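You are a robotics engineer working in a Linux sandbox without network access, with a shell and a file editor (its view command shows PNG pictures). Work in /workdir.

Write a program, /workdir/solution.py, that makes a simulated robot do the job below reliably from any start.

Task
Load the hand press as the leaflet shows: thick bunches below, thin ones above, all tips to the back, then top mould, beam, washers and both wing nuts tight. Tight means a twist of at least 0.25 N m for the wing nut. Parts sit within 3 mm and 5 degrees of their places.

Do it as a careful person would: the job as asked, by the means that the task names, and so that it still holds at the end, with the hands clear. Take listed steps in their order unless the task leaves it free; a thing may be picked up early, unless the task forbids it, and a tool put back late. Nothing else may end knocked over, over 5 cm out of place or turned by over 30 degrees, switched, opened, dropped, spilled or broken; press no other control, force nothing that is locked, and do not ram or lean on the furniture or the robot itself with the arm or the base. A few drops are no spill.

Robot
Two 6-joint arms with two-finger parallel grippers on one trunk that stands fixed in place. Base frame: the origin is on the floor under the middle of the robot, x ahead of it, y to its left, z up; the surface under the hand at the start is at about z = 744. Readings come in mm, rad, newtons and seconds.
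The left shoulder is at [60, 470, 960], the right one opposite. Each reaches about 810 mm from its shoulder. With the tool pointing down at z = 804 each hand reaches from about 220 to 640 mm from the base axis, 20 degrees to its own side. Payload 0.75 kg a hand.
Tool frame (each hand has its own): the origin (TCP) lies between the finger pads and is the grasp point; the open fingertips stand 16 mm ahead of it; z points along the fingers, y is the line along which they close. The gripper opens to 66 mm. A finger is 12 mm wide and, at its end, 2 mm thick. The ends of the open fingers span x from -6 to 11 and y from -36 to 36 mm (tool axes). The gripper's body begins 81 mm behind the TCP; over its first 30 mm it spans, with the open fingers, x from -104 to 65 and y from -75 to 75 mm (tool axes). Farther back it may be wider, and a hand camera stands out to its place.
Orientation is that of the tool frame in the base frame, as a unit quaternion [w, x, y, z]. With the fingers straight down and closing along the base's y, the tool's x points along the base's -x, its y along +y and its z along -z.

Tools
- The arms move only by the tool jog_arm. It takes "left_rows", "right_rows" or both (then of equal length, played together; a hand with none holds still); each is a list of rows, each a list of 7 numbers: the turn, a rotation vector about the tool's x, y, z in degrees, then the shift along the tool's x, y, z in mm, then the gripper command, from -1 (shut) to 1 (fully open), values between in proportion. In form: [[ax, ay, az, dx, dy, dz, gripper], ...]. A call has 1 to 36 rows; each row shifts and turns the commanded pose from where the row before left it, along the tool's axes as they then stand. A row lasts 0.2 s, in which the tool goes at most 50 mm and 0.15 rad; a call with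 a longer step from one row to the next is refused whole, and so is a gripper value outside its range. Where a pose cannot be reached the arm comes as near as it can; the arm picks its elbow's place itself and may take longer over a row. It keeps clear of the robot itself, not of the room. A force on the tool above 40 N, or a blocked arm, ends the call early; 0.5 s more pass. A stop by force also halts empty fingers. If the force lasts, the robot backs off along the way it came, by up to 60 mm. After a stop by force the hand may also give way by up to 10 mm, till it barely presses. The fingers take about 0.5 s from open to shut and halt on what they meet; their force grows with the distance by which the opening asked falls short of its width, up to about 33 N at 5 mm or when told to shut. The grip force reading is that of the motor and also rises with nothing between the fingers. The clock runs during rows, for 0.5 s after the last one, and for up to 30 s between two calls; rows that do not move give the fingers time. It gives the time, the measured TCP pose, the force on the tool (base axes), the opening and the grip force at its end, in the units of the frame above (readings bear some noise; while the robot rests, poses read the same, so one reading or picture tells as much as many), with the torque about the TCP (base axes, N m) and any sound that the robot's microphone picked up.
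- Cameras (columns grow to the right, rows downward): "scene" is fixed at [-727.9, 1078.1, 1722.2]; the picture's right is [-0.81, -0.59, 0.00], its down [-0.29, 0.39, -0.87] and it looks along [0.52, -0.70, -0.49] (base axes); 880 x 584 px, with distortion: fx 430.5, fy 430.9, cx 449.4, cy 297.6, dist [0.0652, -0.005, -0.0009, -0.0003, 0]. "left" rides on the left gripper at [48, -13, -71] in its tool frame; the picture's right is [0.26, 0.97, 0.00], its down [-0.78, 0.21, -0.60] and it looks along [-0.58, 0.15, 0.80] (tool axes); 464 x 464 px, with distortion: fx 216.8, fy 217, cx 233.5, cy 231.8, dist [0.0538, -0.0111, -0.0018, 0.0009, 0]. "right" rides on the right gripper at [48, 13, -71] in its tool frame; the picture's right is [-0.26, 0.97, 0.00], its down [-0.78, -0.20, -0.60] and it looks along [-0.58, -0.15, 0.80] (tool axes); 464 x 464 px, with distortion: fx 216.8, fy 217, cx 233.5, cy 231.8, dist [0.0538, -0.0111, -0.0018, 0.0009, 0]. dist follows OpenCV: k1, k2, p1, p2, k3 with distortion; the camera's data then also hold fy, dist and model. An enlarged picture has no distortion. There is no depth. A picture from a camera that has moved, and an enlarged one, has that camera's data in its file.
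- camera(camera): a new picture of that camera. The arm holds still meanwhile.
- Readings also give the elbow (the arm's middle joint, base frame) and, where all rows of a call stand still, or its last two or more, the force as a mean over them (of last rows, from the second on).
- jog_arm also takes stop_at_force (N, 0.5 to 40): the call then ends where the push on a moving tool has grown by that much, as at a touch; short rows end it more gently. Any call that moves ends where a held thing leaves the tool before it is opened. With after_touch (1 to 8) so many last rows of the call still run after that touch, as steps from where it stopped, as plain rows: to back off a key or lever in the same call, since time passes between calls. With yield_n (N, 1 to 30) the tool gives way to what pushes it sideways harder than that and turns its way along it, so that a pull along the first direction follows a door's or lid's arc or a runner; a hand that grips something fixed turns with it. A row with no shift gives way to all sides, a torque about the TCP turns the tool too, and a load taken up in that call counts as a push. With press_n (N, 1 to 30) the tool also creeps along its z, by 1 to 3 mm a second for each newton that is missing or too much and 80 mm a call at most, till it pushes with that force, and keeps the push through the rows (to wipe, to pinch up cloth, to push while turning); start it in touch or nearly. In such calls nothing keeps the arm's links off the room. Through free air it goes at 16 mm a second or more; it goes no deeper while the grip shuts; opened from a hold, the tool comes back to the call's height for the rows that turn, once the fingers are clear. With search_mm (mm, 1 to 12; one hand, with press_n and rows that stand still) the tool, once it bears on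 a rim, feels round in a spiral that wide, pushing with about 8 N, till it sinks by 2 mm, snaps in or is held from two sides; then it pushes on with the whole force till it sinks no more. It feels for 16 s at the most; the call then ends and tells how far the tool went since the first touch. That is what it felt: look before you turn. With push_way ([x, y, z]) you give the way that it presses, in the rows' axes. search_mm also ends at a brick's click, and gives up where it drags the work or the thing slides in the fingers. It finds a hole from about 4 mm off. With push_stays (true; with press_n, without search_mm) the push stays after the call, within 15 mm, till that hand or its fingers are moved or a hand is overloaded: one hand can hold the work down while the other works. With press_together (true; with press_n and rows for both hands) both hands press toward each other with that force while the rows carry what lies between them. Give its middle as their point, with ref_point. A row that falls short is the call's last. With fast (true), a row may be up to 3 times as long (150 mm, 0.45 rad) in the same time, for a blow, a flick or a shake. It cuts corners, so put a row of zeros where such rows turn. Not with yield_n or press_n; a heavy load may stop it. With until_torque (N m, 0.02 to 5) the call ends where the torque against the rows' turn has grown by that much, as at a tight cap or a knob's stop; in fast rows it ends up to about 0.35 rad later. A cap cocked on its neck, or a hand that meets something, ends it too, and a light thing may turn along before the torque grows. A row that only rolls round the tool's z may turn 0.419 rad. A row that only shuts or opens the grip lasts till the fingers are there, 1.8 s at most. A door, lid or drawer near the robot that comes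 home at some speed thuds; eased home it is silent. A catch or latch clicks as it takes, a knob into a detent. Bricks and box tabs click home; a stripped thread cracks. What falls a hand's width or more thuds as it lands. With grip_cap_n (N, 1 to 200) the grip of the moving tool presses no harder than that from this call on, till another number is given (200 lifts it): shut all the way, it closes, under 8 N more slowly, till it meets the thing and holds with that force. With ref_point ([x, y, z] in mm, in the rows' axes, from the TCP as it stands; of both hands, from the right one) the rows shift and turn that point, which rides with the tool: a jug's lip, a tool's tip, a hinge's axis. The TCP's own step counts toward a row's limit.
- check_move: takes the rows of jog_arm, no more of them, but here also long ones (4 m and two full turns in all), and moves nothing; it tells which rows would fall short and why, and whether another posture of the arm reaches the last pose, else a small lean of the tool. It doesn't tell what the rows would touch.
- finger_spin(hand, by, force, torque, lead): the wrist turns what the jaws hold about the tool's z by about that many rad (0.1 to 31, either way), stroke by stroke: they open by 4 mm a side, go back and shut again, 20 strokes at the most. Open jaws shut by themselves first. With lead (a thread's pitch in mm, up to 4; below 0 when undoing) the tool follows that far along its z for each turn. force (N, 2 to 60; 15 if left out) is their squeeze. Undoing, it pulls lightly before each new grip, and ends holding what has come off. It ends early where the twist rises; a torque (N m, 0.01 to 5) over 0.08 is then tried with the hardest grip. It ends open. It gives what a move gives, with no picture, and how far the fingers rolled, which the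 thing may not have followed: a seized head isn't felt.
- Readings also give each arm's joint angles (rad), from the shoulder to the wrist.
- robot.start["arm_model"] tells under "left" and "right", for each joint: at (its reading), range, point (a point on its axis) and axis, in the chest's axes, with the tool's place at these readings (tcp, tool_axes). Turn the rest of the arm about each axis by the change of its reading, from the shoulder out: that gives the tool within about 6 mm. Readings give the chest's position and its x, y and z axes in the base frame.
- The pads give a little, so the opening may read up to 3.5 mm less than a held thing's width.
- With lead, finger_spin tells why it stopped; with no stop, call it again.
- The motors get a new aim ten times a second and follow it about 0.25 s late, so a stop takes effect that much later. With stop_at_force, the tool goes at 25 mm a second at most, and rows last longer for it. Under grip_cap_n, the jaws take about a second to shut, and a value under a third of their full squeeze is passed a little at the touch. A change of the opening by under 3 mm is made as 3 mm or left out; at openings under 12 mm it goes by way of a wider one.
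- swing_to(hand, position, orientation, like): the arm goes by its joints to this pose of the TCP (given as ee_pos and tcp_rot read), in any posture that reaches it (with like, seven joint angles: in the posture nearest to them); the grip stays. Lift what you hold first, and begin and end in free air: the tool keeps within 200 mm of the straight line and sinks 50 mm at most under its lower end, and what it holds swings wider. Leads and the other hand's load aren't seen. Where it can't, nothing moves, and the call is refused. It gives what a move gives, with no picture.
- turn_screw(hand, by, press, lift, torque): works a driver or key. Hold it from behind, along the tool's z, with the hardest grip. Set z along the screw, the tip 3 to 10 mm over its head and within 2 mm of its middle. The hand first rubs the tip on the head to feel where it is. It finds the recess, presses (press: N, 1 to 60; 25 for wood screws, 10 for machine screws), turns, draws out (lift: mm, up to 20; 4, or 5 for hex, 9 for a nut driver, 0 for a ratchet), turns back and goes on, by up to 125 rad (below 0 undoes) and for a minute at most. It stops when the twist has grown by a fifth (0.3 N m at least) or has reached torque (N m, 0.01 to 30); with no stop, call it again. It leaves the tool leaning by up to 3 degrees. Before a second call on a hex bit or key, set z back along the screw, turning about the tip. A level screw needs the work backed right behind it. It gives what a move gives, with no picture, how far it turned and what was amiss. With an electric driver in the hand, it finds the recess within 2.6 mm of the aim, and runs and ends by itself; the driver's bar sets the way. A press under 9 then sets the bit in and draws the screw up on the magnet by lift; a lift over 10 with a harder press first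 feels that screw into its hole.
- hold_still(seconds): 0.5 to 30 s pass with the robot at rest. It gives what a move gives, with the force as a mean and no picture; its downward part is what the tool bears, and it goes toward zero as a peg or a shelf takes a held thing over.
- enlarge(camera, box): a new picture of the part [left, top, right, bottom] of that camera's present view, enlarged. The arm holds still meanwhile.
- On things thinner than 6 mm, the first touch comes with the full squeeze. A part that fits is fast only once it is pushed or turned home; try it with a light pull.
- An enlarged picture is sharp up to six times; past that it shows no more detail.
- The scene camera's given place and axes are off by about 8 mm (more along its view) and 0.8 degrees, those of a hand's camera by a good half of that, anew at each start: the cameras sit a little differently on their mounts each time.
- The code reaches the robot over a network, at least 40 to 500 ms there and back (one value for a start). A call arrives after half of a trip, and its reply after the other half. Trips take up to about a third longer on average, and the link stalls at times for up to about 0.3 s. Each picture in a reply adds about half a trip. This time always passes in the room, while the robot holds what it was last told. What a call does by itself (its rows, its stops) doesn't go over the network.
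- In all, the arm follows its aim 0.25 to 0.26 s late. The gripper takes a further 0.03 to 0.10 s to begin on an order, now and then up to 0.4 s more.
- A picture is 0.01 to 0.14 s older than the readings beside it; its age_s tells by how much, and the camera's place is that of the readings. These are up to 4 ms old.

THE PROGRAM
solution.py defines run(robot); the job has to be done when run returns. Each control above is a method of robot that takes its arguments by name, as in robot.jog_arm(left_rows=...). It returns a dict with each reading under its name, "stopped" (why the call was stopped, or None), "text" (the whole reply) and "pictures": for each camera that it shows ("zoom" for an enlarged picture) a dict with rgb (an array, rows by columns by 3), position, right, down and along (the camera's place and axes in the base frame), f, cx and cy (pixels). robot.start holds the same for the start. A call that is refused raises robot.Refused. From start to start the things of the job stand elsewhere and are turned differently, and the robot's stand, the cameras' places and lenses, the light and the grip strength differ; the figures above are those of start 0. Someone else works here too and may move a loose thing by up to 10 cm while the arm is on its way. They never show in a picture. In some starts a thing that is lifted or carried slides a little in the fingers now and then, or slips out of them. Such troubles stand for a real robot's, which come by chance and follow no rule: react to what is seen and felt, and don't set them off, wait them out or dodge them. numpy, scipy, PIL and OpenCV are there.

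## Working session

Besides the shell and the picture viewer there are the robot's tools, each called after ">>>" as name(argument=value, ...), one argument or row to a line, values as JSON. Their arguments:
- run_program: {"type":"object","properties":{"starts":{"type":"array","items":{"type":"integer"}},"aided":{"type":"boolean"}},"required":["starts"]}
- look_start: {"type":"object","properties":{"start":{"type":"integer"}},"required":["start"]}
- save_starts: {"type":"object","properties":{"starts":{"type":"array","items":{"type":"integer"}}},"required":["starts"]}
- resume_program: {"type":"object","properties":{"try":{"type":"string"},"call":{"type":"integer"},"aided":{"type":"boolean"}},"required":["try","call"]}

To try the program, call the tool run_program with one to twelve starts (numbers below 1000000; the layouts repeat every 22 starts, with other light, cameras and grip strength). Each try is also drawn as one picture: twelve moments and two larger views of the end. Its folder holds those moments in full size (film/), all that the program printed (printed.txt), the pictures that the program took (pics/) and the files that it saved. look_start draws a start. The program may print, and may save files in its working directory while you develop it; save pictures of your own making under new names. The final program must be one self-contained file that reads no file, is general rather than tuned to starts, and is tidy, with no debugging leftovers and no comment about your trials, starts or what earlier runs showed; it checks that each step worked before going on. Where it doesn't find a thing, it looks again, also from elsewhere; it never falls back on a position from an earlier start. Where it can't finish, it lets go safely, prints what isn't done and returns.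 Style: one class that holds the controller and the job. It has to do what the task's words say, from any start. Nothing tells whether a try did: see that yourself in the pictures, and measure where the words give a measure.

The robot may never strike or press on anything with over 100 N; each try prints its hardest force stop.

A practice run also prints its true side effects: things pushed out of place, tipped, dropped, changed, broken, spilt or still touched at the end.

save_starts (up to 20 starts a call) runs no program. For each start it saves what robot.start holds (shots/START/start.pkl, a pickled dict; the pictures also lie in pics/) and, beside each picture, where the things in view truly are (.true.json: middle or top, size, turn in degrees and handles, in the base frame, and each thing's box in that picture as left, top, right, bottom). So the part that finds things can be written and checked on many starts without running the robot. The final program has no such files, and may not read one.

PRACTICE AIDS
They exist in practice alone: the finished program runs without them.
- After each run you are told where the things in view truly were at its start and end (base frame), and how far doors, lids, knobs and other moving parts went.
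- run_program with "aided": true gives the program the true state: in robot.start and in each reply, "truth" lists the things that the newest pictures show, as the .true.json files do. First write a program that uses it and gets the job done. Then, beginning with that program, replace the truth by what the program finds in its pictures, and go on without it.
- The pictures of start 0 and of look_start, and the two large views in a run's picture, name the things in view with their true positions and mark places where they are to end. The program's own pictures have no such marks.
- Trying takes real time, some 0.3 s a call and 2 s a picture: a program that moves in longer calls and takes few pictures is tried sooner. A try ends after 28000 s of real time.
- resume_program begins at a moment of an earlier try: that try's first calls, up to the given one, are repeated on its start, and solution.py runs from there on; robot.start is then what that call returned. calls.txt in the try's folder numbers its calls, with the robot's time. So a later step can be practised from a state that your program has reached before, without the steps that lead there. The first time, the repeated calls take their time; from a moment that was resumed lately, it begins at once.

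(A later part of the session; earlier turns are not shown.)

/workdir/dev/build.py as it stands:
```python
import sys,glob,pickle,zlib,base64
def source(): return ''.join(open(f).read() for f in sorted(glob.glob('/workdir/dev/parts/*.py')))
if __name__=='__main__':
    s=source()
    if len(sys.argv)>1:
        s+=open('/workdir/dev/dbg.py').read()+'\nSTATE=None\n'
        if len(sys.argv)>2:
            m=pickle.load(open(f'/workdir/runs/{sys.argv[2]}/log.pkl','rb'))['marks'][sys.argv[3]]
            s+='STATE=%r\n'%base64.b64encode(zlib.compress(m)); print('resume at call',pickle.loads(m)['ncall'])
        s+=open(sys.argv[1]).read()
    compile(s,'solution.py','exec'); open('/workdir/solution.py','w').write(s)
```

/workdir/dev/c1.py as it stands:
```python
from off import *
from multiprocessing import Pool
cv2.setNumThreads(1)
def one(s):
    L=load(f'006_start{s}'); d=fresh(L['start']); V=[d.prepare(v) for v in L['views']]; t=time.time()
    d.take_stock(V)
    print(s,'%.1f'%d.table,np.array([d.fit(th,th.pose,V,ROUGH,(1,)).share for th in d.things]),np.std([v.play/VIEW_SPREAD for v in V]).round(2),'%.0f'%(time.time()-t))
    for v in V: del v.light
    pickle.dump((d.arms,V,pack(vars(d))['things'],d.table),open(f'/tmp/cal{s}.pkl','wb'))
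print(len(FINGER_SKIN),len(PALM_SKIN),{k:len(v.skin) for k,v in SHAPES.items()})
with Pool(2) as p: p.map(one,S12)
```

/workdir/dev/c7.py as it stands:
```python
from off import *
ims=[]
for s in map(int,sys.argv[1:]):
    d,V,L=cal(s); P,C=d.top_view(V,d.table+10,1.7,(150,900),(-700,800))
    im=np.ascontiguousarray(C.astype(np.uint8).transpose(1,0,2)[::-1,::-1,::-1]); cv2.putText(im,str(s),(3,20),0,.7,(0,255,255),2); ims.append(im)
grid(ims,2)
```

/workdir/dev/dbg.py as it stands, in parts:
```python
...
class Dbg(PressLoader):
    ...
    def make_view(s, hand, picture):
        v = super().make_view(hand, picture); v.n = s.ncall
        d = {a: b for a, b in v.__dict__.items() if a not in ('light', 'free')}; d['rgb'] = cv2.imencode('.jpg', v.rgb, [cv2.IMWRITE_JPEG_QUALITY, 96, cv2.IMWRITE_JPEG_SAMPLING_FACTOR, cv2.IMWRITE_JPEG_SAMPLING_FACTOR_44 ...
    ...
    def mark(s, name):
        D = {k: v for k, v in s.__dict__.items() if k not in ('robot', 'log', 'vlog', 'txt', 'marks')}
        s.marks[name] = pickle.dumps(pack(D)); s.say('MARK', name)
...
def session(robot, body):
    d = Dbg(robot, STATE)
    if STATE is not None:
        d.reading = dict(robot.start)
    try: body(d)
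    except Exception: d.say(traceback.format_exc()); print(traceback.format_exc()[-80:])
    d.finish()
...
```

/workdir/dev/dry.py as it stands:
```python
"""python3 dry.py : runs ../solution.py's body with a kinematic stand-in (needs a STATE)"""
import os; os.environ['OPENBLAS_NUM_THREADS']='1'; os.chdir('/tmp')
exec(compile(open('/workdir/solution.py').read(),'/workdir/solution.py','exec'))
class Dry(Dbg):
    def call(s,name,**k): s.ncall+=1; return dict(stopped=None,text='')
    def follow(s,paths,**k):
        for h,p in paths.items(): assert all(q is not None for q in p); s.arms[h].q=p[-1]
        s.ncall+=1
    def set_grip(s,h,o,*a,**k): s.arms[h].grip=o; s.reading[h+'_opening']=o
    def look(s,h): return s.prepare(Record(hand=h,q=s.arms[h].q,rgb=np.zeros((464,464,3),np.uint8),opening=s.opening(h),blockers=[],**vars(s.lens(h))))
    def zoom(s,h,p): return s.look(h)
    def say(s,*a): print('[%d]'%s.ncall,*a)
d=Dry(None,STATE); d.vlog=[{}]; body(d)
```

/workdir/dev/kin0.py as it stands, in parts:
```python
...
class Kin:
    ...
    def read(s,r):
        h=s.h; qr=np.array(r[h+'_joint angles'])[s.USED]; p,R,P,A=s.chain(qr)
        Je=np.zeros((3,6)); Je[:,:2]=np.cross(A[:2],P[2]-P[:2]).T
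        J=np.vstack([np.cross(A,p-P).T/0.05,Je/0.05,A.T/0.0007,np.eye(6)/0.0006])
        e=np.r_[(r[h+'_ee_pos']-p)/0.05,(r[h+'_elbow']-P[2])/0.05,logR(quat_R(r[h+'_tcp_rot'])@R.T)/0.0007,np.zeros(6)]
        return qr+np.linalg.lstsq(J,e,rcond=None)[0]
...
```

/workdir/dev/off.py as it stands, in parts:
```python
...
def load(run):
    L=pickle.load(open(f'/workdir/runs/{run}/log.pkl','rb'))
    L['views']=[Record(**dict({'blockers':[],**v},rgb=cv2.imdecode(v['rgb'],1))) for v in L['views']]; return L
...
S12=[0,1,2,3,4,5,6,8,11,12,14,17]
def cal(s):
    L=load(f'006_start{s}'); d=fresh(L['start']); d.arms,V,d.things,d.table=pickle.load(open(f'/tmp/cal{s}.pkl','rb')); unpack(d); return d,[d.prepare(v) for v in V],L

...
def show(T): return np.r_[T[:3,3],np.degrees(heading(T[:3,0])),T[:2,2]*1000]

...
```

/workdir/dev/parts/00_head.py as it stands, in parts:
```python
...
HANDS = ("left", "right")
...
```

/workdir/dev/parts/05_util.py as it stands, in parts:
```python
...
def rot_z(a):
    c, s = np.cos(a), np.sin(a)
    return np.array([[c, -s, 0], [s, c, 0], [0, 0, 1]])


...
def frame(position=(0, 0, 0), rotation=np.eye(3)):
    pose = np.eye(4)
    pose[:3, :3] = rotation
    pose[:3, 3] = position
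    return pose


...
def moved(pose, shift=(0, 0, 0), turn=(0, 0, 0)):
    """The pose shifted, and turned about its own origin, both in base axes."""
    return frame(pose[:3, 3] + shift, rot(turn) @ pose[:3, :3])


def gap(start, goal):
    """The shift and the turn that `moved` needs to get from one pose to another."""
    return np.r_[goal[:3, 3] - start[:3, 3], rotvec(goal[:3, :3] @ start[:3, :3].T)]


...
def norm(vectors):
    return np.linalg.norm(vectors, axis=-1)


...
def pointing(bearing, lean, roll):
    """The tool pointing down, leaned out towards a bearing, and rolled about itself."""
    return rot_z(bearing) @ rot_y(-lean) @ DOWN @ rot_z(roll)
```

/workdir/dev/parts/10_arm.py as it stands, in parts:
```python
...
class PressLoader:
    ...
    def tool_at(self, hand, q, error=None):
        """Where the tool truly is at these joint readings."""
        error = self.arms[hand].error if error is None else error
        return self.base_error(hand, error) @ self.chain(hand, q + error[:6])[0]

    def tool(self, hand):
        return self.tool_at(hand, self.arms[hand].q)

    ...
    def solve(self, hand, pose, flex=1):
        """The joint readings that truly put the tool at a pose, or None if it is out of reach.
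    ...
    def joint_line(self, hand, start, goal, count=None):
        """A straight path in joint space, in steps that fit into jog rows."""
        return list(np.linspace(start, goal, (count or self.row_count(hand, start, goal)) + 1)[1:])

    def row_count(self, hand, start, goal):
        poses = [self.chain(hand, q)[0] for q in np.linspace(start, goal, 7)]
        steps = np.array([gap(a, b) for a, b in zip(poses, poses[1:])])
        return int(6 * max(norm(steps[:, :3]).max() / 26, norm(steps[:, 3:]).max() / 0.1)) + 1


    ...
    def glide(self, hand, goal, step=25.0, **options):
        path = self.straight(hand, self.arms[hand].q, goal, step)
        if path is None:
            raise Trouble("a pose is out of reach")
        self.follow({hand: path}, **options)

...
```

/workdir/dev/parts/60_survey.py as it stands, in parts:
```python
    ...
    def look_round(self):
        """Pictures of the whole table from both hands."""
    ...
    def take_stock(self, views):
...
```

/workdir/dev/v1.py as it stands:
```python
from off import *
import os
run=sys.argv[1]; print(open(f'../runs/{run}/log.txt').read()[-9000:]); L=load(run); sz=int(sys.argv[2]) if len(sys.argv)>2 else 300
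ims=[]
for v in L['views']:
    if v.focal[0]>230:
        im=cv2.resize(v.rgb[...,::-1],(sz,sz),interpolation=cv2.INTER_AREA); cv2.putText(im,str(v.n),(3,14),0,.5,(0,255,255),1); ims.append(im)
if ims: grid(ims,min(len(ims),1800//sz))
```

```bash
cd /workdir/dev; python3 v1.py 015_start4 225
```

```text
[64 95s] free nut [  0.2   0.4  -2.5 -15.   -4.4   0.7] 0.75
[64 95s] MARK on
[67 101s] in [543.25 210.5  161.38] open 0.0 25.2 lag [ 2. -7. -2.  7. -2. -5.] F [2.7, -0.3, 5.5] [-0.05, 0.18, -0.3]
[68 103s] r 18.1 lag 7 z -4.2
[70 104s] r 10.0 lag 9 z -1.8
[72 106s] r 18.2 lag -2 z -4.3
[74 108s] r 19.7 lag 3 z -4.7
[76 109s] r 16.5 lag 4 z -4.3
[78 111s] r 24.2 lag 23 z -3.7
[80 112s] r 17.1 lag 36 z -4.5
[82 114s] r 9.1 lag 15 z -2.3
[87 117s] cranked nut [  0.3   0.2  -3.5 141.   -1.5  -0.5] 0.74
[89 120s] in [508.39 224.37 160.57] open 0.0 25.3 lag [ 2. -6. -3.  5. -2. -2.] F [2.2, -0.7, 5.0] [-0.08, 0.14, -0.34]
[91 130s] r 17.3 lag 30 z -5.6
[95 132s] cranked nut [   0.1    0.1   -4.5 -136.6    3.1   -1.3] 0.32
[97 136s] in [511.5  198.65 158.75] open 0.0 25.9 lag [-3. -7. -4.  3. -0.  1.] F [-1.4, 0.0, 5.0] [-0.24, 0.18, -0.22]
[99 148s] STOPPED stopped in row 18 (left hand): the force on the tool passed its limit at 40 N (the readings are from after the stop); the commanded pose is now the measured one
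[99 148s] ODD {'stops so far': '1, the hardest at 40 N'}
[99 148s] Traceback (most recent call last):
  File "solution.py", line 1100, in session
    try: body(d)
         ~~~~^^^
  File "solution.py", line 1142, in body
    d.follow({'left':[d.solve('left',at(a0-s,z0-s*1.5/6.28)) for s in S]},free=False); e=(d.tool('left')@inverse(h.pose))[:3,3]-top; d.say('r %.1f lag %.0f z %.1f'%(norm(e[:2]),np.degrees(wrap(heading(e)-a0+S[-1])),e[2]))
    ~~~~~~~~^^^^^^^^^^^^^^^^^^^^^^^^^^^^^^^^^^^^^^^^^^^^^^^^^^^^^^^^^^^^^^^^^^^^^^^^^
  File "solution.py", line 495, in follow
    self.drive(aims, **options)
    ~~~~~~~~~~^^^^^^^^^^^^^^^^^
  File "solution.py", line 478, in drive
    raise Trouble(reply["stopped"] or "the arm fell short")
<run_path>.Trouble: stopped in row 18 (left hand): the force on the tool passed its limit at 40 N (the readings are from after the stop); the commanded pose is now the measured one
```

View /tmp/m.png

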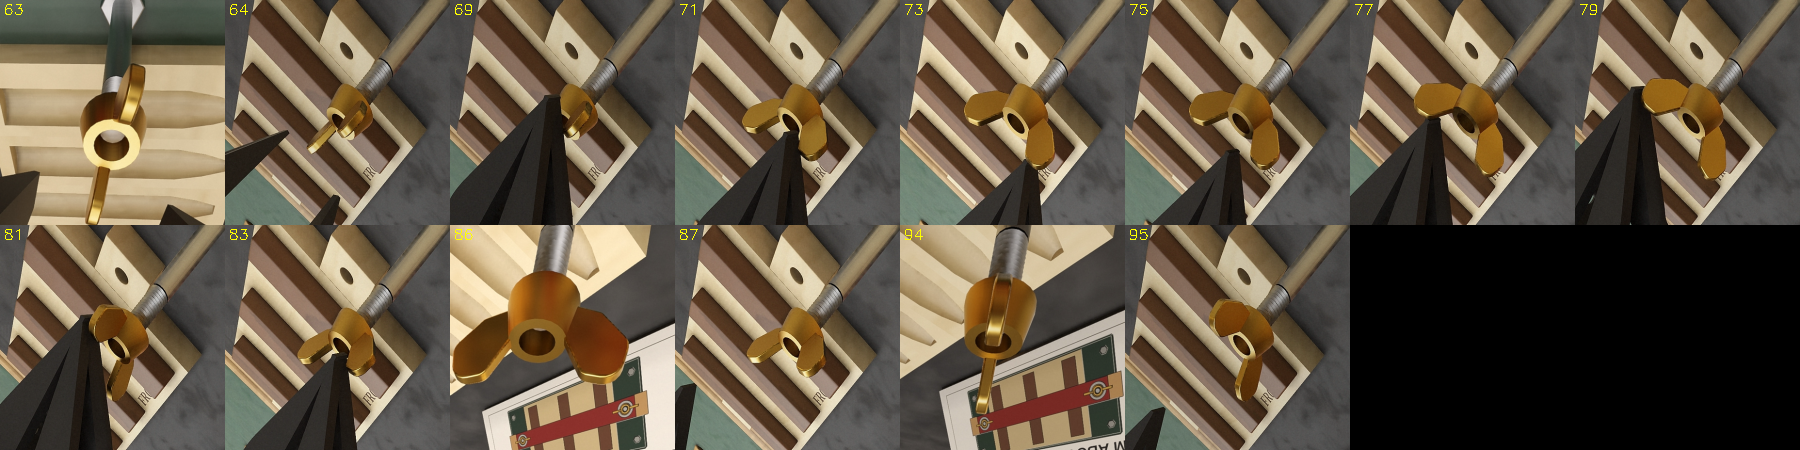

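```bash
cd /workdir/dev
cat > t5.py <<'E'
def body(d):
    h='left'; A=d.arms[h]
    def go(q,tag):
        try: d.follow({h:d.joint_line(h,A.q,q)},rest=1)
        except Trouble as e: pass
        d.say(tag,'dq',((A.q-q)*1000).round(),'miss',gap(d.tool(h),d.tool_at(h,q))[:3],d.reading[h+'_wrist_force'])
    for q3 in (0.0,0.8,-1.5):
        go(np.array([.5,.3,1.7,q3,.5,.3]),'pos'); go(np.array([.3,.2,1.8,q3*.7,-.5,-.4]),'neg')
    go(np.array([.5,.3,1.7,0,.5,.3]),'pos')
    for r in (560,580,590,596,600,603):
        T=frame(A.shoulder+rot_z(-.5)@[r+153,0,-40],pointing(-.5,np.radians(50),0)); go(d.solve(h,T),r)
        for s in ([-8,4,0],[0,0,0],[0,0,-20],[0,0,0]):
            try: d.glide(h,moved(T,s),6,rest=1)
            except Trouble as e: d.say(e)
            d.say(r,s,'q2 %.2f'%A.q[2],gap(d.tool(h),moved(T,s))[:3],d.reading[h+'_wrist_force'])
def run(robot): session(robot,body)
E
python3 build.py t5.py 012_start4 surveyed; python3 dry.py | grep -v dq | tail -5
```

```text
resume at call 32
[54] 590 [0, 0, 0] q2 0.54 [0. 0. 0.] [-9.6, 4.6, 0.9]
[56] 596 [-8, 4, 0] q2 0.59 [ 0.  0. -0.] [-9.6, 4.6, 0.9]
[57] 596 [0, 0, 0] q2 0.39 [ 0. -0.  0.] [-9.6, 4.6, 0.9]
[58] 596 [0, 0, -20] q2 0.46 [ 0.  0. -0.] [-9.6, 4.6, 0.9]
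[59] 596 [0, 0, 0] q2 0.39 [ 0.  0. -0.] [-9.6, 4.6, 0.9]Traceback (most recent call last):
  File "/workdir/dev/dry.py", line 13, in <module>
    d=Dry(None,STATE); d.vlog=[{}]; body(d)
                                    ~~~~^^^
  File "/workdir/solution.py", line 1134, in body
    T=frame(A.shoulder+rot_z(-.5)@[r+153,0,-40],pointing(-.5,np.radians(50),0)); go(d.solve(h,T),r)
                                                                                 ~~^^^^^^^^^^^^^^^^
  File "/workdir/solution.py", line 1127, in go
    try: d.follow({h:d.joint_line(h,A.q,q)},rest=1)
                     ~~~~~~~~~~~~^^^^^^^^^
  File "/workdir/solution.py", line 513, in joint_line
    return list(np.linspace(start, goal, (count or self.row_count(hand, start, goal)) + 1)[1:])
                                                   ~~~~~~~~~~~~~~^^^^^^^^^^^^^^^^^^^
  File "/workdir/solution.py", line 516, in row_count
    poses = [self.chain(hand, q)[0] for q in np.linspace(start, goal, 7)]
                                             ~~~~~~~~~~~^^^^^^^^^^^^^^^^
    delta = np.subtract(stop, start, dtype=type(dt))
TypeError: unsupported operand type(s) for -: 'NoneType' and 'float'
```

>>> resume_program(
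  try="012_start4",
  call=32,
)

```text
start 4: the program ran to its end; ended at 113 s after 27 calls; force stops 0; side effects: none; picture: runs/016_start4/film.png
truly, at the start (base frame, mm): middle mould middle [345.0, 57.0, 749.0], turned -84.0 degrees; top mould middle [542.0, 510.0, 752.0], turned -84.0 degrees; press beam middle [382.0, 485.0, 745.0], turned -87.0 degrees; thick bunch middle [558.0, -164.0, 754.0], turned 6.0 degrees; thick bunch middle [570.0, -103.0, 746.0], turned 174.0 degrees; thick bunch middle [604.0, -417.0, 746.0], turned -158.0 degrees; thick bunch middle [569.0, -272.0, 754.0], turned 6.0 degrees; thick bunch middle [573.0, -308.0, 754.0], turned 6.0 degrees; thick bunch middle [577.0, -343.0, 754.0], turned -174.0 degrees; thin bunch middle [393.0, -470.0, 744.0], turned -46.0 degrees; thin bunch middle [364.0, -217.0, 752.0], turned 2.0 degrees; thin bunch middle [365.0, -253.0, 752.0], turned 2.0 degrees; thin bunch middle [366.0, -289.0, 752.0], turned -178.0 degrees; thin bunch middle [394.0, -127.0, 744.0], turned 176.0 degrees; thin bunch middle [368.0, -361.0, 752.0], turned 2.0 degrees; press washer middle [294.0, 384.0, 753.0], turned -85.0 degrees
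truly, at the end (base frame, mm): middle mould middle [345.0, 57.0, 749.0], turned -84.0 degrees; top mould middle [542.0, 510.0, 752.0], turned -84.0 degrees; press beam middle [382.0, 485.0, 745.0], turned -87.0 degrees; thick bunch middle [558.0, -164.0, 754.0], turned 6.0 degrees; thick bunch middle [570.0, -103.0, 746.0], turned 174.0 degrees; thick bunch middle [604.0, -417.0, 746.0], turned -158.0 degrees; thick bunch middle [569.0, -272.0, 754.0], turned 6.0 degrees; thick bunch middle [573.0, -308.0, 754.0], turned 6.0 degrees; thick bunch middle [577.0, -343.0, 754.0], turned -174.0 degrees; thin bunch middle [393.0, -470.0, 744.0], turned -46.0 degrees; thin bunch middle [364.0, -217.0, 752.0], turned 2.0 degrees; thin bunch middle [365.0, -253.0, 752.0], turned 2.0 degrees; thin bunch middle [366.0, -289.0, 752.0], turned -178.0 degrees; thin bunch middle [394.0, -127.0, 744.0], turned 176.0 degrees; thin bunch middle [368.0, -361.0, 752.0], turned 2.0 degrees; press washer middle [294.0, 384.0, 753.0], turned -85.0 degrees
=type(dt))
TypeError: unsupported operand type(s) for -: 'NoneType' and 'float'
```

```bash
cd /workdir/dev; python3 v1.py 016_start4 225
```

```text
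[33 61s] pos dq [-2.  4. -3.  4.  5. -2.] miss [-0.36 -0.78  1.74] [-12.2, 6.2, -1.2]
[34 64s] neg dq [ 2. -1. -2.  3. -1. -3.] miss [ 0.26  0.91 -1.68] [15.5, -5.1, -0.1]
[35 69s] pos dq [ 1.  1.  2. 11. -3. -7.] miss [0.11 0.79 0.21] [-10.3, 5.1, 0.0]
[36 73s] neg dq [-1.  1. -3. -1.  0.  2.] miss [-0.51 -0.01 -0.69] [15.2, -4.7, -0.9]
[37 77s] pos dq [ 0.  1.  2. -8.  3. 11.] miss [ 0.06 -0.59  0.68] [-9.2, 6.9, 1.7]
[38 80s] neg dq [  4.  -1.  -0.  10.   6. -13.] miss [ 0.05  0.86 -0.83] [13.6, -4.7, -1.2]
[39 85s] pos dq [ -1.  -3.   4.  10.   1. -10.] miss [ 1.31 -0.31  0.09] [-9.1, 5.1, -0.3]
[40 88s] 560 dq [ -3.   1.   1.   7.  -1. -10.] miss [-0.61 -1.4   0.82] [-19.0, 12.3, -0.7]
[41 89s] 560 [-8, 4, 0] q2 0.98 [0.07 0.26 1.9 ] [24.6, -13.1, -3.6]
[42 90s] 560 [0, 0, 0] q2 0.92 [ 1.7   0.93 -0.94] [-21.2, 10.6, 0.9]
[43 92s] 560 [0, 0, -20] q2 0.94 [ 0.03  0.77 -1.79] [3.5, -2.1, 5.9]
[44 93s] 560 [0, 0, 0] q2 0.91 [0.13 0.15 3.34] [1.6, -0.9, -7.8]
[45 94s] 580 dq [-0. -3.  2. -2. -0. -3.] miss [-0.11 -0.45 -1.18] [-24.9, 14.5, -0.8]
[46 96s] 580 [-8, 4, 0] q2 0.79 [-0.34 -0.2   1.99] [28.4, -16.6, -1.9]
[47 97s] 580 [0, 0, 0] q2 0.70 [ 0.6  -0.   -0.94] [-24.9, 13.9, -0.7]
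[48 98s] 580 [0, 0, -20] q2 0.73 [-0.06  0.22 -2.33] [3.7, -2.6, 4.9]
[49 100s] 580 [0, 0, 0] q2 0.69 [-0.33 -1.04  2.6 ] [2.7, -0.7, -7.7]
[50 101s] 590 dq [-0. -5. 10. -8. -8. 11.] miss [-0.39 -1.11 -0.61] [-25.6, 14.5, -1.8]
[51 102s] 590 [-8, 4, 0] q2 0.67 [-0.36 -0.36  1.74] [31.0, -17.4, -3.1]
[52 103s] 590 [0, 0, 0] q2 0.55 [ 0.36 -0.07 -1.98] [-26.0, 14.4, -1.4]
[53 105s] 590 [0, 0, -20] q2 0.57 [-0.96 -0.11 -2.93] [4.3, -1.9, 5.2]
[54 106s] 590 [0, 0, 0] q2 0.52 [-0.39 -0.17  1.14] [-0.8, 1.4, -8.2]
[55 107s] 596 dq [-0. -2.  5. -1.  1. -0.] miss [ 0.43 -0.46  0.8 ] [-18.1, 11.3, 0.7]
[56 109s] 596 [-8, 4, 0] q2 0.59 [0.32 0.68 1.84] [32.1, -18.5, -1.4]
[57 110s] 596 [0, 0, 0] q2 0.42 [ 0.69  1.01 -0.97] [-23.4, 12.2, -0.3]
[58 112s] 596 [0, 0, -20] q2 0.47 [ 0.21 -0.4   3.68] [2.3, -0.8, 2.7]
[59 113s] 596 [0, 0, 0] q2 0.39 [ 0.24  0.14 -4.43] [-19.2, 10.0, 0.1]
[59 113s] Traceback (most recent call last):
  File "solution.py", line 1100, in session
    try: body(d)
         ~~~~^^^
  File "solution.py", line 1134, in body
    T=frame(A.shoulder+rot_z(-.5)@[r+153,0,-40],pointing(-.5,np.radians(50),0)); go(d.solve(h,T),r)
                                                                                 ~~^^^^^^^^^^^^^^^^
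  File "solution.py", line 1127, in go
    try: d.follow({h:d.joint_line(h,A.q,q)},rest=1)
                     ~~~~~~~~~~~~^^^^^^^^^
  File "solution.py", line 513, in joint_line
    return list(np.linspace(start, goal, (count or self.row_count(hand, start, goal)) + 1)[1:])
                                                   ~~~~~~~~~~~~~~^^^^^^^^^^^^^^^^^^^
  File "solution.py", line 516, in row_count
    poses = [self.chain(hand, q)[0] for q in np.linspace(start, goal, 7)]
                                             ~~~~~~~~~~~^^^^^^^^^^^^^^^^
    delta = np.subtract(stop, start, dtype=type(dt))
TypeError: unsupported operand type(s) for -: 'NoneType' and 'float'
```

```bash
cd /workdir/dev; cat > t6.py <<'E'
def body(d):
    V=[d.make_view(h,d.robot.start['pictures'][h]) for h in HANDS]+d.look_round(); d.take_stock(V); d.mark('surveyed')
    def go(q,n=None):
        n=n or max(d.row_count(h,d.arms[h].q,q) for h in HANDS)
        try: d.follow({h:d.joint_line(h,d.arms[h].q,q,n) for h in HANDS},rest=1)
        except Trouble as e: pass
        return [round(norm(d.reading[h+'_wrist_force'])) for h in HANDS]
    Q=lambda b,e=0: np.array([0,1.25-b/2+e,b,0,.8,0])
    go(Q(1)); d.say([go(Q(b)) for b in (.3,.4,.5,.6,.7,.8,.3,1.2)], [go(Q(.6,e)) for e in (0,-.05,0)],go(Q(.3)),go(Q(.65,-.1)),go(Q(.3)),go(Q(1.2),5))
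def run(robot): session(robot,body)
E
python3 build.py t6.py
```

```text
(no output)
```

>>> run_program(
  starts=[7,9,10,13,15,16,18,19],
  aided=true,
)

```text
start 7: the program ran to its end; ended at 104 s after 48 calls; force stops 2, the hardest at 48 N; side effects: none; picture: runs/017_start7/film.png
truly, at the start (base frame, mm): middle mould middle [362.0, 120.0, 746.0], turned 95.0 degrees; top mould middle [669.0, 509.0, 750.0], turned -169.0 degrees; press beam middle [445.0, 495.0, 743.0], turned -75.0 degrees; thick bunch middle [534.0, -129.0, 751.0], turned 8.0 degrees; thick bunch middle [539.0, -165.0, 751.0], turned 8.0 degrees; thick bunch middle [544.0, -200.0, 751.0], turned -172.0 degrees; thick bunch middle [510.0, -411.0, 743.0], turned 158.0 degrees; thick bunch middle [553.0, -272.0, 751.0], turned 8.0 degrees; thick bunch middle [716.0, -243.0, 743.0], turned 20.0 degrees; thin bunch middle [367.0, -115.0, 749.0], turned -177.0 degrees; thin bunch middle [368.0, -151.0, 749.0], turned 3.0 degrees; thin bunch middle [370.0, -187.0, 749.0], turned 3.0 degrees; thin bunch middle [372.0, -223.0, 749.0], turned -177.0 degrees; thin bunch middle [341.0, -411.0, 741.0], turned 143.0 degrees; thin bunch middle [375.0, -295.0, 749.0], turned 3.0 degrees; press washer middle [280.0, 405.0, 750.0], turned -94.0 degrees
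truly, at the end (base frame, mm): middle mould middle [362.0, 120.0, 746.0], turned 95.0 degrees; top mould middle [669.0, 509.0, 750.0], turned -169.0 degrees; press beam middle [445.0, 495.0, 743.0], turned -75.0 degrees; thick bunch middle [534.0, -129.0, 751.0], turned 8.0 degrees; thick bunch middle [539.0, -165.0, 751.0], turned 8.0 degrees; thick bunch middle [544.0, -200.0, 751.0], turned -172.0 degrees; thick bunch middle [510.0, -411.0, 743.0], turned 158.0 degrees; thick bunch middle [553.0, -272.0, 751.0], turned 8.0 degrees; thick bunch middle [716.0, -243.0, 743.0], turned 20.0 degrees; thin bunch middle [367.0, -115.0, 749.0], turned -177.0 degrees; thin bunch middle [368.0, -151.0, 749.0], turned 3.0 degrees; thin bunch middle [370.0, -187.0, 749.0], turned 3.0 degrees; thin bunch middle [372.0, -223.0, 749.0], turned -177.0 degrees; thin bunch middle [341.0, -411.0, 741.0], turned 143.0 degrees; thin bunch middle [375.0, -295.0, 749.0], turned 3.0 degrees; press washer middle [280.0, 405.0, 750.0], turned -94.0 degrees

start 9: the program ran to its end; ended at 91 s after 48 calls; force stops 0; side effects: none; picture: runs/017_start9/film.png
truly, at the start (base frame, mm): middle mould middle [291.0, 47.0, 745.0], turned -86.0 degrees; top mould middle [555.0, 501.0, 749.0], turned -76.0 degrees; press beam middle [350.0, 441.0, 742.0], turned -89.0 degrees; thick bunch middle [693.0, -247.0, 742.0], turned 96.0 degrees; thick bunch middle [472.0, -128.0, 742.0], turned 19.0 degrees; thick bunch middle [558.0, -461.0, 742.0], turned 17.0 degrees; thick bunch middle [492.0, -294.0, 750.0], turned 4.0 degrees; thick bunch middle [495.0, -330.0, 750.0], turned 4.0 degrees; thick bunch middle [497.0, -366.0, 750.0], turned -176.0 degrees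; thin bunch middle [337.0, -147.0, 740.0], turned 4.0 degrees; thin bunch middle [329.0, -233.0, 748.0], turned 3.0 degrees; thin bunch middle [331.0, -269.0, 748.0], turned 3.0 degrees; thin bunch middle [333.0, -305.0, 748.0], turned -177.0 degrees; thin bunch middle [335.0, -340.0, 748.0], turned 3.0 degrees; thin bunch middle [313.0, -498.0, 740.0], turned 176.0 degrees; press washer middle [283.0, 336.0, 750.0], turned -84.0 degrees
truly, at the end (base frame, mm): middle mould middle [291.0, 47.0, 745.0], turned -86.0 degrees; top mould middle [555.0, 501.0, 749.0], turned -76.0 degrees; press beam middle [350.0, 441.0, 742.0], turned -89.0 degrees; thick bunch middle [693.0, -247.0, 742.0], turned 96.0 degrees; thick bunch middle [472.0, -128.0, 742.0], turned 19.0 degrees; thick bunch middle [558.0, -461.0, 742.0], turned 17.0 degrees; thick bunch middle [492.0, -294.0, 750.0], turned 4.0 degrees; thick bunch middle [495.0, -330.0, 750.0], turned 4.0 degrees; thick bunch middle [497.0, -366.0, 750.0], turned -176.0 degrees; thin bunch middle [337.0, -147.0, 740.0], turned 4.0 degrees; thin bunch middle [329.0, -233.0, 748.0], turned 3.0 degrees; thin bunch middle [331.0, -269.0, 748.0], turned 3.0 degrees; thin bunch middle [333.0, -305.0, 748.0], turned -177.0 degrees; thin bunch middle [335.0, -340.0, 748.0], turned 3.0 degrees; thin bunch middle [313.0, -498.0, 740.0], turned 176.0 degrees; press washer middle [283.0, 336.0, 750.0], turned -84.0 degrees

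start 10: the program ran to its end; ended at 99 s after 48 calls; force stops 0; side effects: none; picture: runs/017_start10/film.png
truly, at the start (base frame, mm): middle mould middle [361.0, 146.0, 758.0], turned -100.0 degrees; top mould middle [701.0, 494.0, 762.0], turned 2.0 degrees; press beam middle [439.0, 503.0, 755.0], turned -90.0 degrees; thick bunch middle [573.0, -92.0, 763.0], turned 1.0 degrees; thick bunch middle [412.0, -386.0, 755.0], turned -127.0 degrees; thick bunch middle [574.0, -164.0, 763.0], turned -179.0 degrees; thick bunch middle [561.0, -381.0, 755.0], turned -126.0 degrees; thick bunch middle [576.0, -236.0, 763.0], turned 1.0 degrees; thick bunch middle [576.0, -272.0, 763.0], turned -179.0 degrees; thin bunch middle [383.0, -106.0, 761.0], turned 179.0 degrees; thin bunch middle [382.0, -142.0, 761.0], turned -1.0 degrees; thin bunch middle [381.0, -178.0, 761.0], turned -1.0 degrees; thin bunch middle [380.0, -214.0, 761.0], turned 179.0 degrees; thin bunch middle [379.0, -250.0, 761.0], turned -1.0 degrees; thin bunch middle [316.0, -392.0, 753.0], turned -69.0 degrees; press washer middle [326.0, 477.0, 763.0], turned -98.0 degrees
truly, at the end (base frame, mm): middle mould middle [361.0, 146.0, 758.0], turned -100.0 degrees; top mould middle [701.0, 494.0, 762.0], turned 2.0 degrees; press beam middle [439.0, 503.0, 755.0], turned -90.0 degrees; thick bunch middle [573.0, -92.0, 763.0], turned 1.0 degrees; thick bunch middle [412.0, -386.0, 755.0], turned -127.0 degrees; thick bunch middle [574.0, -164.0, 763.0], turned -179.0 degrees; thick bunch middle [576.0, -236.0, 763.0], turned 1.0 degrees; thick bunch middle [576.0, -272.0, 763.0], turned -179.0 degrees; thin bunch middle [383.0, -106.0, 761.0], turned 179.0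 degrees; thin bunch middle [382.0, -142.0, 761.0], turned -1.0 degrees; thin bunch middle [381.0, -178.0, 761.0], turned -1.0 degrees; thin bunch middle [380.0, -214.0, 761.0], turned 179.0 degrees; thin bunch middle [379.0, -250.0, 761.0], turned -1.0 degrees; thin bunch middle [316.0, -392.0, 753.0], turned -69.0 degrees; press washer middle [326.0, 477.0, 763.0], turned -98.0 degrees; press washer middle [318.0, 422.0, 763.0], turned -98.0 degrees

start 13: the program ran to its end; ended at 101 s after 48 calls; force stops 0; side effects: none; picture: runs/017_start13/film.png
truly, at the start (base frame, mm): middle mould middle [340.0, 139.0, 753.0], turned -80.0 degrees; top mould middle [656.0, 517.0, 757.0], turned 179.0 degrees; press beam middle [396.0, 503.0, 750.0], turned -79.0 degrees; thick bunch middle [625.0, -141.0, 758.0], turned -5.0 degrees; thick bunch middle [622.0, -177.0, 758.0], turned -5.0 degrees; thick bunch middle [619.0, -213.0, 758.0], turned 175.0 degrees; thick bunch middle [620.0, -377.0, 755.0], turned 92.0 degrees; thick bunch middle [613.0, -284.0, 758.0], turned -5.0 degrees; thick bunch middle [463.0, -388.0, 750.0], turned -162.0 degrees; thin bunch middle [381.0, -101.0, 756.0], turned 179.0 degrees; thin bunch middle [380.0, -137.0, 756.0], turned -1.0 degrees; thin bunch middle [380.0, -173.0, 756.0], turned -1.0 degrees; thin bunch middle [379.0, -209.0, 756.0], turned 179.0 degrees; thin bunch middle [378.0, -245.0, 756.0], turned -1.0 degrees; thin bunch middle [306.0, -342.0, 748.0], turned 157.0 degrees; press washer middle [302.0, 463.0, 757.0], turned -88.0 degrees
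truly, at the end (base frame, mm): middle mould middle [340.0, 139.0, 753.0], turned -80.0 degrees; top mould middle [656.0, 517.0, 757.0], turned 179.0 degrees; press beam middle [396.0, 503.0, 750.0], turned -79.0 degrees; thick bunch middle [625.0, -141.0, 758.0], turned -5.0 degrees; thick bunch middle [622.0, -177.0, 758.0], turned -5.0 degrees; thick bunch middle [619.0, -213.0, 758.0], turned 175.0 degrees; thick bunch middle [620.0, -377.0, 755.0], turned 92.0 degrees; thick bunch middle [613.0, -284.0, 758.0], turned -5.0 degrees; thick bunch middle [463.0, -388.0, 750.0], turned -162.0 degrees; thin bunch middle [381.0, -101.0, 756.0], turned 179.0 degrees; thin bunch middle [380.0, -137.0, 756.0], turned -1.0 degrees; thin bunch middle [380.0, -173.0, 756.0], turned -1.0 degrees; thin bunch middle [379.0, -209.0, 756.0], turned 179.0 degrees; thin bunch middle [378.0, -245.0, 756.0], turned -1.0 degrees; thin bunch middle [306.0, -342.0, 748.0], turned 157.0 degrees; press washer middle [302.0, 463.0, 757.0], turned -88.0 degrees

start 15: the program ran to its end; ended at 103 s after 48 calls; force stops 1, the hardest at 40 N; side effects: none; picture: runs/017_start15/film.png
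truly, at the start (base frame, mm): middle mould middle [366.0, 146.0, 763.0], turned -89.0 degrees; top mould middle [505.0, 508.0, 767.0], turned -83.0 degrees; press beam middle [388.0, 496.0, 760.0], turned 96.0 degrees; thick bunch middle [652.0, -111.0, 768.0], turned 4.0 degrees; thick bunch middle [654.0, -147.0, 768.0], turned 4.0 degrees; thick bunch middle [570.0, -25.0, 760.0], turned 169.0 degrees; thick bunch middle [659.0, -219.0, 768.0], turned 4.0 degrees; thick bunch middle [725.0, -309.0, 767.0], turned 99.0 degrees; thick bunch middle [548.0, -387.0, 760.0], turned 32.0 degrees; thin bunch middle [404.0, -85.0, 766.0], turned -176.0 degrees; thin bunch middle [406.0, -121.0, 766.0], turned 4.0 degrees; thin bunch middle [408.0, -156.0, 766.0], turned 4.0 degrees; thin bunch middle [303.0, -157.0, 758.0], turned 99.0 degrees; thin bunch middle [413.0, -228.0, 766.0], turned 4.0 degrees; thin bunch middle [420.0, -360.0, 758.0], turned -76.0 degrees; press washer middle [320.0, 439.0, 767.0], turned -81.0 degrees
truly, at the end (base frame, mm): middle mould middle [366.0, 146.0, 763.0], turned -89.0 degrees; top mould middle [505.0, 508.0, 767.0], turned -83.0 degrees; press beam middle [388.0, 496.0, 760.0], turned 96.0 degrees; thick bunch middle [652.0, -111.0, 768.0], turned 4.0 degrees; thick bunch middle [654.0, -147.0, 768.0], turned 4.0 degrees; thick bunch middle [570.0, -25.0, 760.0], turned 169.0 degrees; thick bunch middle [659.0, -219.0, 768.0], turned 4.0 degrees; thick bunch middle [725.0, -309.0, 767.0], turned 99.0 degrees; thick bunch middle [548.0, -387.0, 760.0], turned 32.0 degrees; thin bunch middle [404.0, -85.0, 766.0], turned -176.0 degrees; thin bunch middle [406.0, -121.0, 766.0], turned 4.0 degrees; thin bunch middle [408.0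, -156.0, 766.0], turned 4.0 degrees; thin bunch middle [303.0, -157.0, 758.0], turned 99.0 degrees; thin bunch middle [413.0, -228.0, 766.0], turned 4.0 degrees; thin bunch middle [420.0, -360.0, 758.0], turned -76.0 degrees; press washer middle [320.0, 439.0, 767.0], turned -81.0 degrees

start 16: the program ran to its end; ended at 93 s after 48 calls; force stops 1, the hardest at 50 N; side effects: none; picture: runs/017_start16/film.png
truly, at the start (base frame, mm): middle mould middle [362.0, -25.0, 746.0], turned -87.0 degrees; top mould middle [550.0, 333.0, 750.0], turned 94.0 degrees; press beam middle [406.0, 369.0, 743.0], turned -95.0 degrees; thick bunch middle [513.0, -234.0, 751.0], turned 6.0 degrees; thick bunch middle [698.0, -248.0, 743.0], turned -91.0 degrees; thick bunch middle [521.0, -305.0, 751.0], turned -174.0 degrees; thick bunch middle [627.0, -488.0, 743.0], turned 20.0 degrees; thick bunch middle [528.0, -377.0, 751.0], turned 6.0 degrees; thick bunch middle [532.0, -413.0, 751.0], turned -174.0 degrees; thin bunch middle [353.0, -253.0, 749.0], turned -179.0 degrees; thin bunch middle [248.0, -240.0, 741.0], turned -88.0 degrees; thin bunch middle [353.0, -325.0, 749.0], turned 1.0 degrees; thin bunch middle [354.0, -361.0, 749.0], turned -179.0 degrees; thin bunch middle [393.0, -551.0, 741.0], turned 27.0 degrees; thin bunch middle [354.0, -433.0, 749.0], turned 1.0 degrees; press washer middle [288.0, 286.0, 750.0], turned -87.0 degrees
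truly, at the end (base frame, mm): middle mould middle [362.0, -25.0, 746.0], turned -87.0 degrees; top mould middle [550.0, 333.0, 750.0], turned 94.0 degrees; press beam middle [406.0, 369.0, 743.0], turned -95.0 degrees; thick bunch middle [513.0, -234.0, 751.0], turned 6.0 degrees; thick bunch middle [698.0, -248.0, 743.0], turned -91.0 degrees; thick bunch middle [521.0, -305.0, 751.0], turned -174.0 degrees; thick bunch middle [627.0, -488.0, 743.0], turned 20.0 degrees; thick bunch middle [528.0, -377.0, 751.0], turned 6.0 degrees; thick bunch middle [532.0, -413.0, 751.0], turned -174.0 degrees; thin bunch middle [353.0, -253.0, 749.0], turned -179.0 degrees; thin bunch middle [248.0, -240.0, 741.0], turned -88.0 degrees; thin bunch middle [353.0, -325.0, 749.0], turned 1.0 degrees; thin bunch middle [354.0, -361.0, 749.0], turned -179.0 degrees; thin bunch middle [393.0, -551.0, 741.0], turned 27.0 degrees; thin bunch middle [354.0, -433.0, 749.0], turned 1.0 degrees; press washer middle [288.0, 286.0, 750.0], turned -87.0 degrees

start 18: the program ran to its end; ended at 90 s after 48 calls; force stops 0; side effects: none; picture: runs/017_start18/film.png
truly, at the start (base frame, mm): middle mould middle [430.0, 39.0, 756.0], turned -92.0 degrees; top mould middle [651.0, 472.0, 760.0], turned 94.0 degrees; press beam middle [517.0, 408.0, 753.0], turned -89.0 degrees; thick bunch middle [604.0, -210.0, 761.0], turned -2.0 degrees; thick bunch middle [671.0, -170.0, 753.0], turned -2.0 degrees; thick bunch middle [602.0, -282.0, 761.0], turned 178.0 degrees; thick bunch middle [743.0, -455.0, 753.0], turned -44.0 degrees; thick bunch middle [600.0, -354.0, 761.0], turned -2.0 degrees; thick bunch middle [599.0, -390.0, 761.0], turned 178.0 degrees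; thin bunch middle [424.0, -205.0, 759.0], turned 178.0 degrees; thin bunch middle [423.0, -241.0, 759.0], turned -2.0 degrees; thin bunch middle [439.0, -162.0, 751.0], turned 172.0 degrees; thin bunch middle [421.0, -313.0, 759.0], turned 178.0 degrees; thin bunch middle [447.0, -488.0, 751.0], turned -53.0 degrees; thin bunch middle [330.0, -451.0, 751.0], turned -99.0 degrees; press washer middle [415.0, 382.0, 760.0], turned -91.0 degrees
truly, at the end (base frame, mm): middle mould middle [430.0, 39.0, 756.0], turned -92.0 degrees; top mould middle [651.0, 472.0, 760.0], turned 94.0 degrees; press beam middle [517.0, 408.0, 753.0], turned -89.0 degrees; thick bunch middle [604.0, -210.0, 761.0], turned -2.0 degrees; thick bunch middle [671.0, -170.0, 753.0], turned -2.0 degrees; thick bunch middle [602.0, -282.0, 761.0], turned 178.0 degrees; thick bunch middle [743.0, -455.0, 753.0], turned -44.0 degrees; thick bunch middle [600.0, -354.0, 761.0], turned -2.0 degrees; thick bunch middle [599.0, -390.0, 761.0], turned 178.0 degrees; thin bunch middle [424.0, -205.0, 759.0], turned 178.0 degrees; thin bunch middle [423.0, -241.0, 759.0], turned -2.0 degrees; thin bunch middle [439.0, -162.0, 751.0], turned 172.0 degrees; thin bunch middle [421.0, -313.0, 759.0], turned 178.0 degrees; thin bunch middle [447.0, -488.0, 751.0], turned -53.0 degrees; thin bunch middle [330.0, -451.0, 751.0], turned -99.0 degrees; press washer middle [415.0, 382.0, 760.0], turned -91.0 degrees

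start 19: the program ran to its end; ended at 105 s after 48 calls; force stops 0; side effects: none; picture: runs/017_start19/film.png
truly, at the start (base frame, mm): middle mould middle [375.0, 23.0, 744.0], turned -83.0 degrees; top mould middle [636.0, 417.0, 748.0], turned -154.0 degrees; press beam middle [405.0, 398.0, 741.0], turned -96.0 degrees; thick bunch middle [552.0, -198.0, 749.0], turned 0.0 degrees; thick bunch middle [552.0, -234.0, 749.0], turned 0.0 degrees; thick bunch middle [440.0, -440.0, 741.0], turned 9.0 degrees; thick bunch middle [389.0, -532.0, 741.0], turned 24.0 degrees; thick bunch middle [545.0, -376.0, 749.0], turned -89.0 degrees; thick bunch middle [714.0, -408.0, 741.0], turned -29.0 degrees; thin bunch middle [374.0, -216.0, 747.0], turned -179.0 degrees; thin bunch middle [375.0, -252.0, 747.0], turned 1.0 degrees; thin bunch middle [275.0, -397.0, 739.0], turned 89.0 degrees; thin bunch middle [376.0, -324.0, 747.0], turned -179.0 degrees; thin bunch middle [377.0, -360.0, 747.0], turned 1.0 degrees; thin bunch middle [378.0, -396.0, 747.0], turned 1.0 degrees; press washer middle [319.0, 304.0, 748.0], turned -88.0 degrees
truly, at the end (base frame, mm): middle mould middle [375.0, 23.0, 744.0], turned -83.0 degrees; top mould middle [636.0, 417.0, 748.0], turned -154.0 degrees; press beam middle [405.0, 398.0, 741.0], turned -96.0 degrees; thick bunch middle [552.0, -198.0, 749.0], turned 0.0 degrees; thick bunch middle [552.0, -234.0, 749.0], turned 0.0 degrees; thick bunch middle [440.0, -440.0, 741.0], turned 9.0 degrees; thick bunch middle [389.0, -532.0, 741.0], turned 24.0 degrees; thick bunch middle [545.0, -376.0, 749.0], turned -89.0 degrees; thick bunch middle [714.0, -408.0, 741.0], turned -29.0 degrees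; thin bunch middle [374.0, -216.0, 747.0], turned -179.0 degrees; thin bunch middle [375.0, -252.0, 747.0], turned 1.0 degrees; thin bunch middle [275.0, -397.0, 739.0], turned 89.0 degrees; thin bunch middle [376.0, -324.0, 747.0], turned -179.0 degrees; thin bunch middle [377.0, -360.0, 747.0], turned 1.0 degrees; thin bunch middle [378.0, -396.0, 747.0], turned 1.0 degrees; press washer middle [319.0, 304.0, 748.0], turned -88.0 degrees
```

```bash
cd /workdir/dev; for s in 7 9 10 13 15 16 18 19; do echo $s; cut -c1-220 ../runs/017_start$s/log.txt | grep -v MARK | grep -v ODD; done
```

```text
7
[46 101s] STOPPED stopped in row 3 (right hand): the force on the tool passed its limit at 48 N (the readings are from after the stop); the commanded pose is now the measured one
[48 104s] STOPPED stopped in row 4 (left hand): the force on the tool passed its limit at 40 N (the readings are from after the stop); the commanded pose is now the measured one
[48 104s] [[2, 1], [30, 12], [28, 33], [27, 35], [32, 32], [30, 29], [10, 8], [20, 17]] [[25, 5], [25, 32], [23, 27]] [14, 13] [21, 23] [8, 14] [25, 27]
9
[48 91s] [[16, 3], [17, 22], [19, 10], [34, 35], [32, 31], [9, 31], [11, 21], [21, 21]] [[25, 6], [24, 15], [27, 4]] [7, 18] [29, 30] [19, 20] [22, 20]
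10
[48 99s] [[6, 3], [32, 21], [7, 29], [29, 31], [22, 23], [29, 28], [19, 16], [22, 20]] [[27, 26], [31, 31], [9, 6]] [7, 6] [33, 32] [15, 17] [22, 18]
13
[48 101s] [[15, 15], [13, 20], [8, 17], [34, 16], [33, 31], [31, 31], [4, 23], [21, 20]] [[29, 16], [27, 8], [8, 7]] [27, 3] [31, 33] [18, 23] [22, 21]
15
[46 99s] STOPPED stopped in row 3 (left hand): the force on the tool passed its limit at 40 N (the readings are from after the stop); the commanded pose is now the measured one
[48 103s] [[8, 13], [11, 26], [6, 34], [25, 33], [28, 29], [31, 28], [2, 7], [21, 21]] [[17, 5], [35, 27], [7, 9]] [20, 7] [28, 20] [6, 12] [22, 20]
16
[46 90s] STOPPED stopped in row 3 (right hand): the force on the tool passed its limit at 50 N (the readings are from after the stop); the commanded pose is now the measured one
[48 93s] [[11, 8], [27, 28], [26, 28], [33, 34], [30, 23], [28, 17], [19, 7], [20, 21]] [[26, 26], [7, 34], [12, 6]] [16, 17] [22, 17] [13, 6] [18, 21]
18
[48 90s] [[17, 20], [6, 32], [28, 36], [34, 36], [22, 27], [30, 31], [17, 8], [19, 22]] [[26, 29], [10, 35], [26, 30]] [13, 26] [16, 31] [14, 18] [19, 22]
19
[48 105s] [[5, 11], [32, 31], [32, 31], [34, 36], [31, 31], [29, 31], [10, 2], [17, 22]] [[27, 26], [34, 30], [27, 6]] [8, 11] [30, 35] [18, 8] [22, 22]
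```

```bash
cd /workdir/dev
python3 - <<'E'
s=open('off.py').read()
s=s.replace("def cal(s):\n    L=load(f'006_start{s}')","S20=list(range(20))\ndef survey(s): return load(('006' if s in S12 else '017')+f'_start{s}')\ndef cal(s):\n    L=survey(s)")
open('off.py','w').write(s)
s=open('c1.py').read()
s=s.replace("load(f'006_start{s}')","survey(s)").replace("p.map(one,S12)","p.map(one,list(map(int,sys.argv[1:])) or S20)").replace("'%.0f'%(time.time()-t))","show(d.things[1].pose)[[0,1,3]].round(),'%.0f'%(time.time()-t))")
open('c1.py','w').write(s)
E
python3 c1.py 7 9 10 13 15 16 18 19; python3 c7.py 7 9 10 13 15 16 18 19
```

```text
185 315 {'press': 2233, 'middle mould': 1272, 'top mould': 1440, 'beam': 484, 'washer': 60, 'wing nut': 176, 'thick bunch': 363, 'thin bunch': 312}
7 734.4 [0.91 0.94 0.93 0.98] 0.31 [540. 129. -86.] 9
13 740.6 [0.99 0.91 0.88 0.99] 0.3 [541. 144. -84.] 9
16 734.2 [0.99 0.94 0.98 0.99] 0.51 [531.  -0. -87.] 9
19 731.4 [0.99 0.92 0.99 0.99] 0.28 [558.  30. -89.] 9
9 732.5 [0.99 0.94 0.99 0.98] 0.33 [475.  58. -87.] 8
10 744.7 [0.99 0.93 0.96 0.99] 0.44 [562. 122. -94.] 8
15 750.4 [0.99 0.92 0.99 0.99] 0.36 [555. 163. -85.] 8
18 743.1 [0.98 0.92 0.97 1.  ] 0.32 [617.  34. -92.] 8
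```

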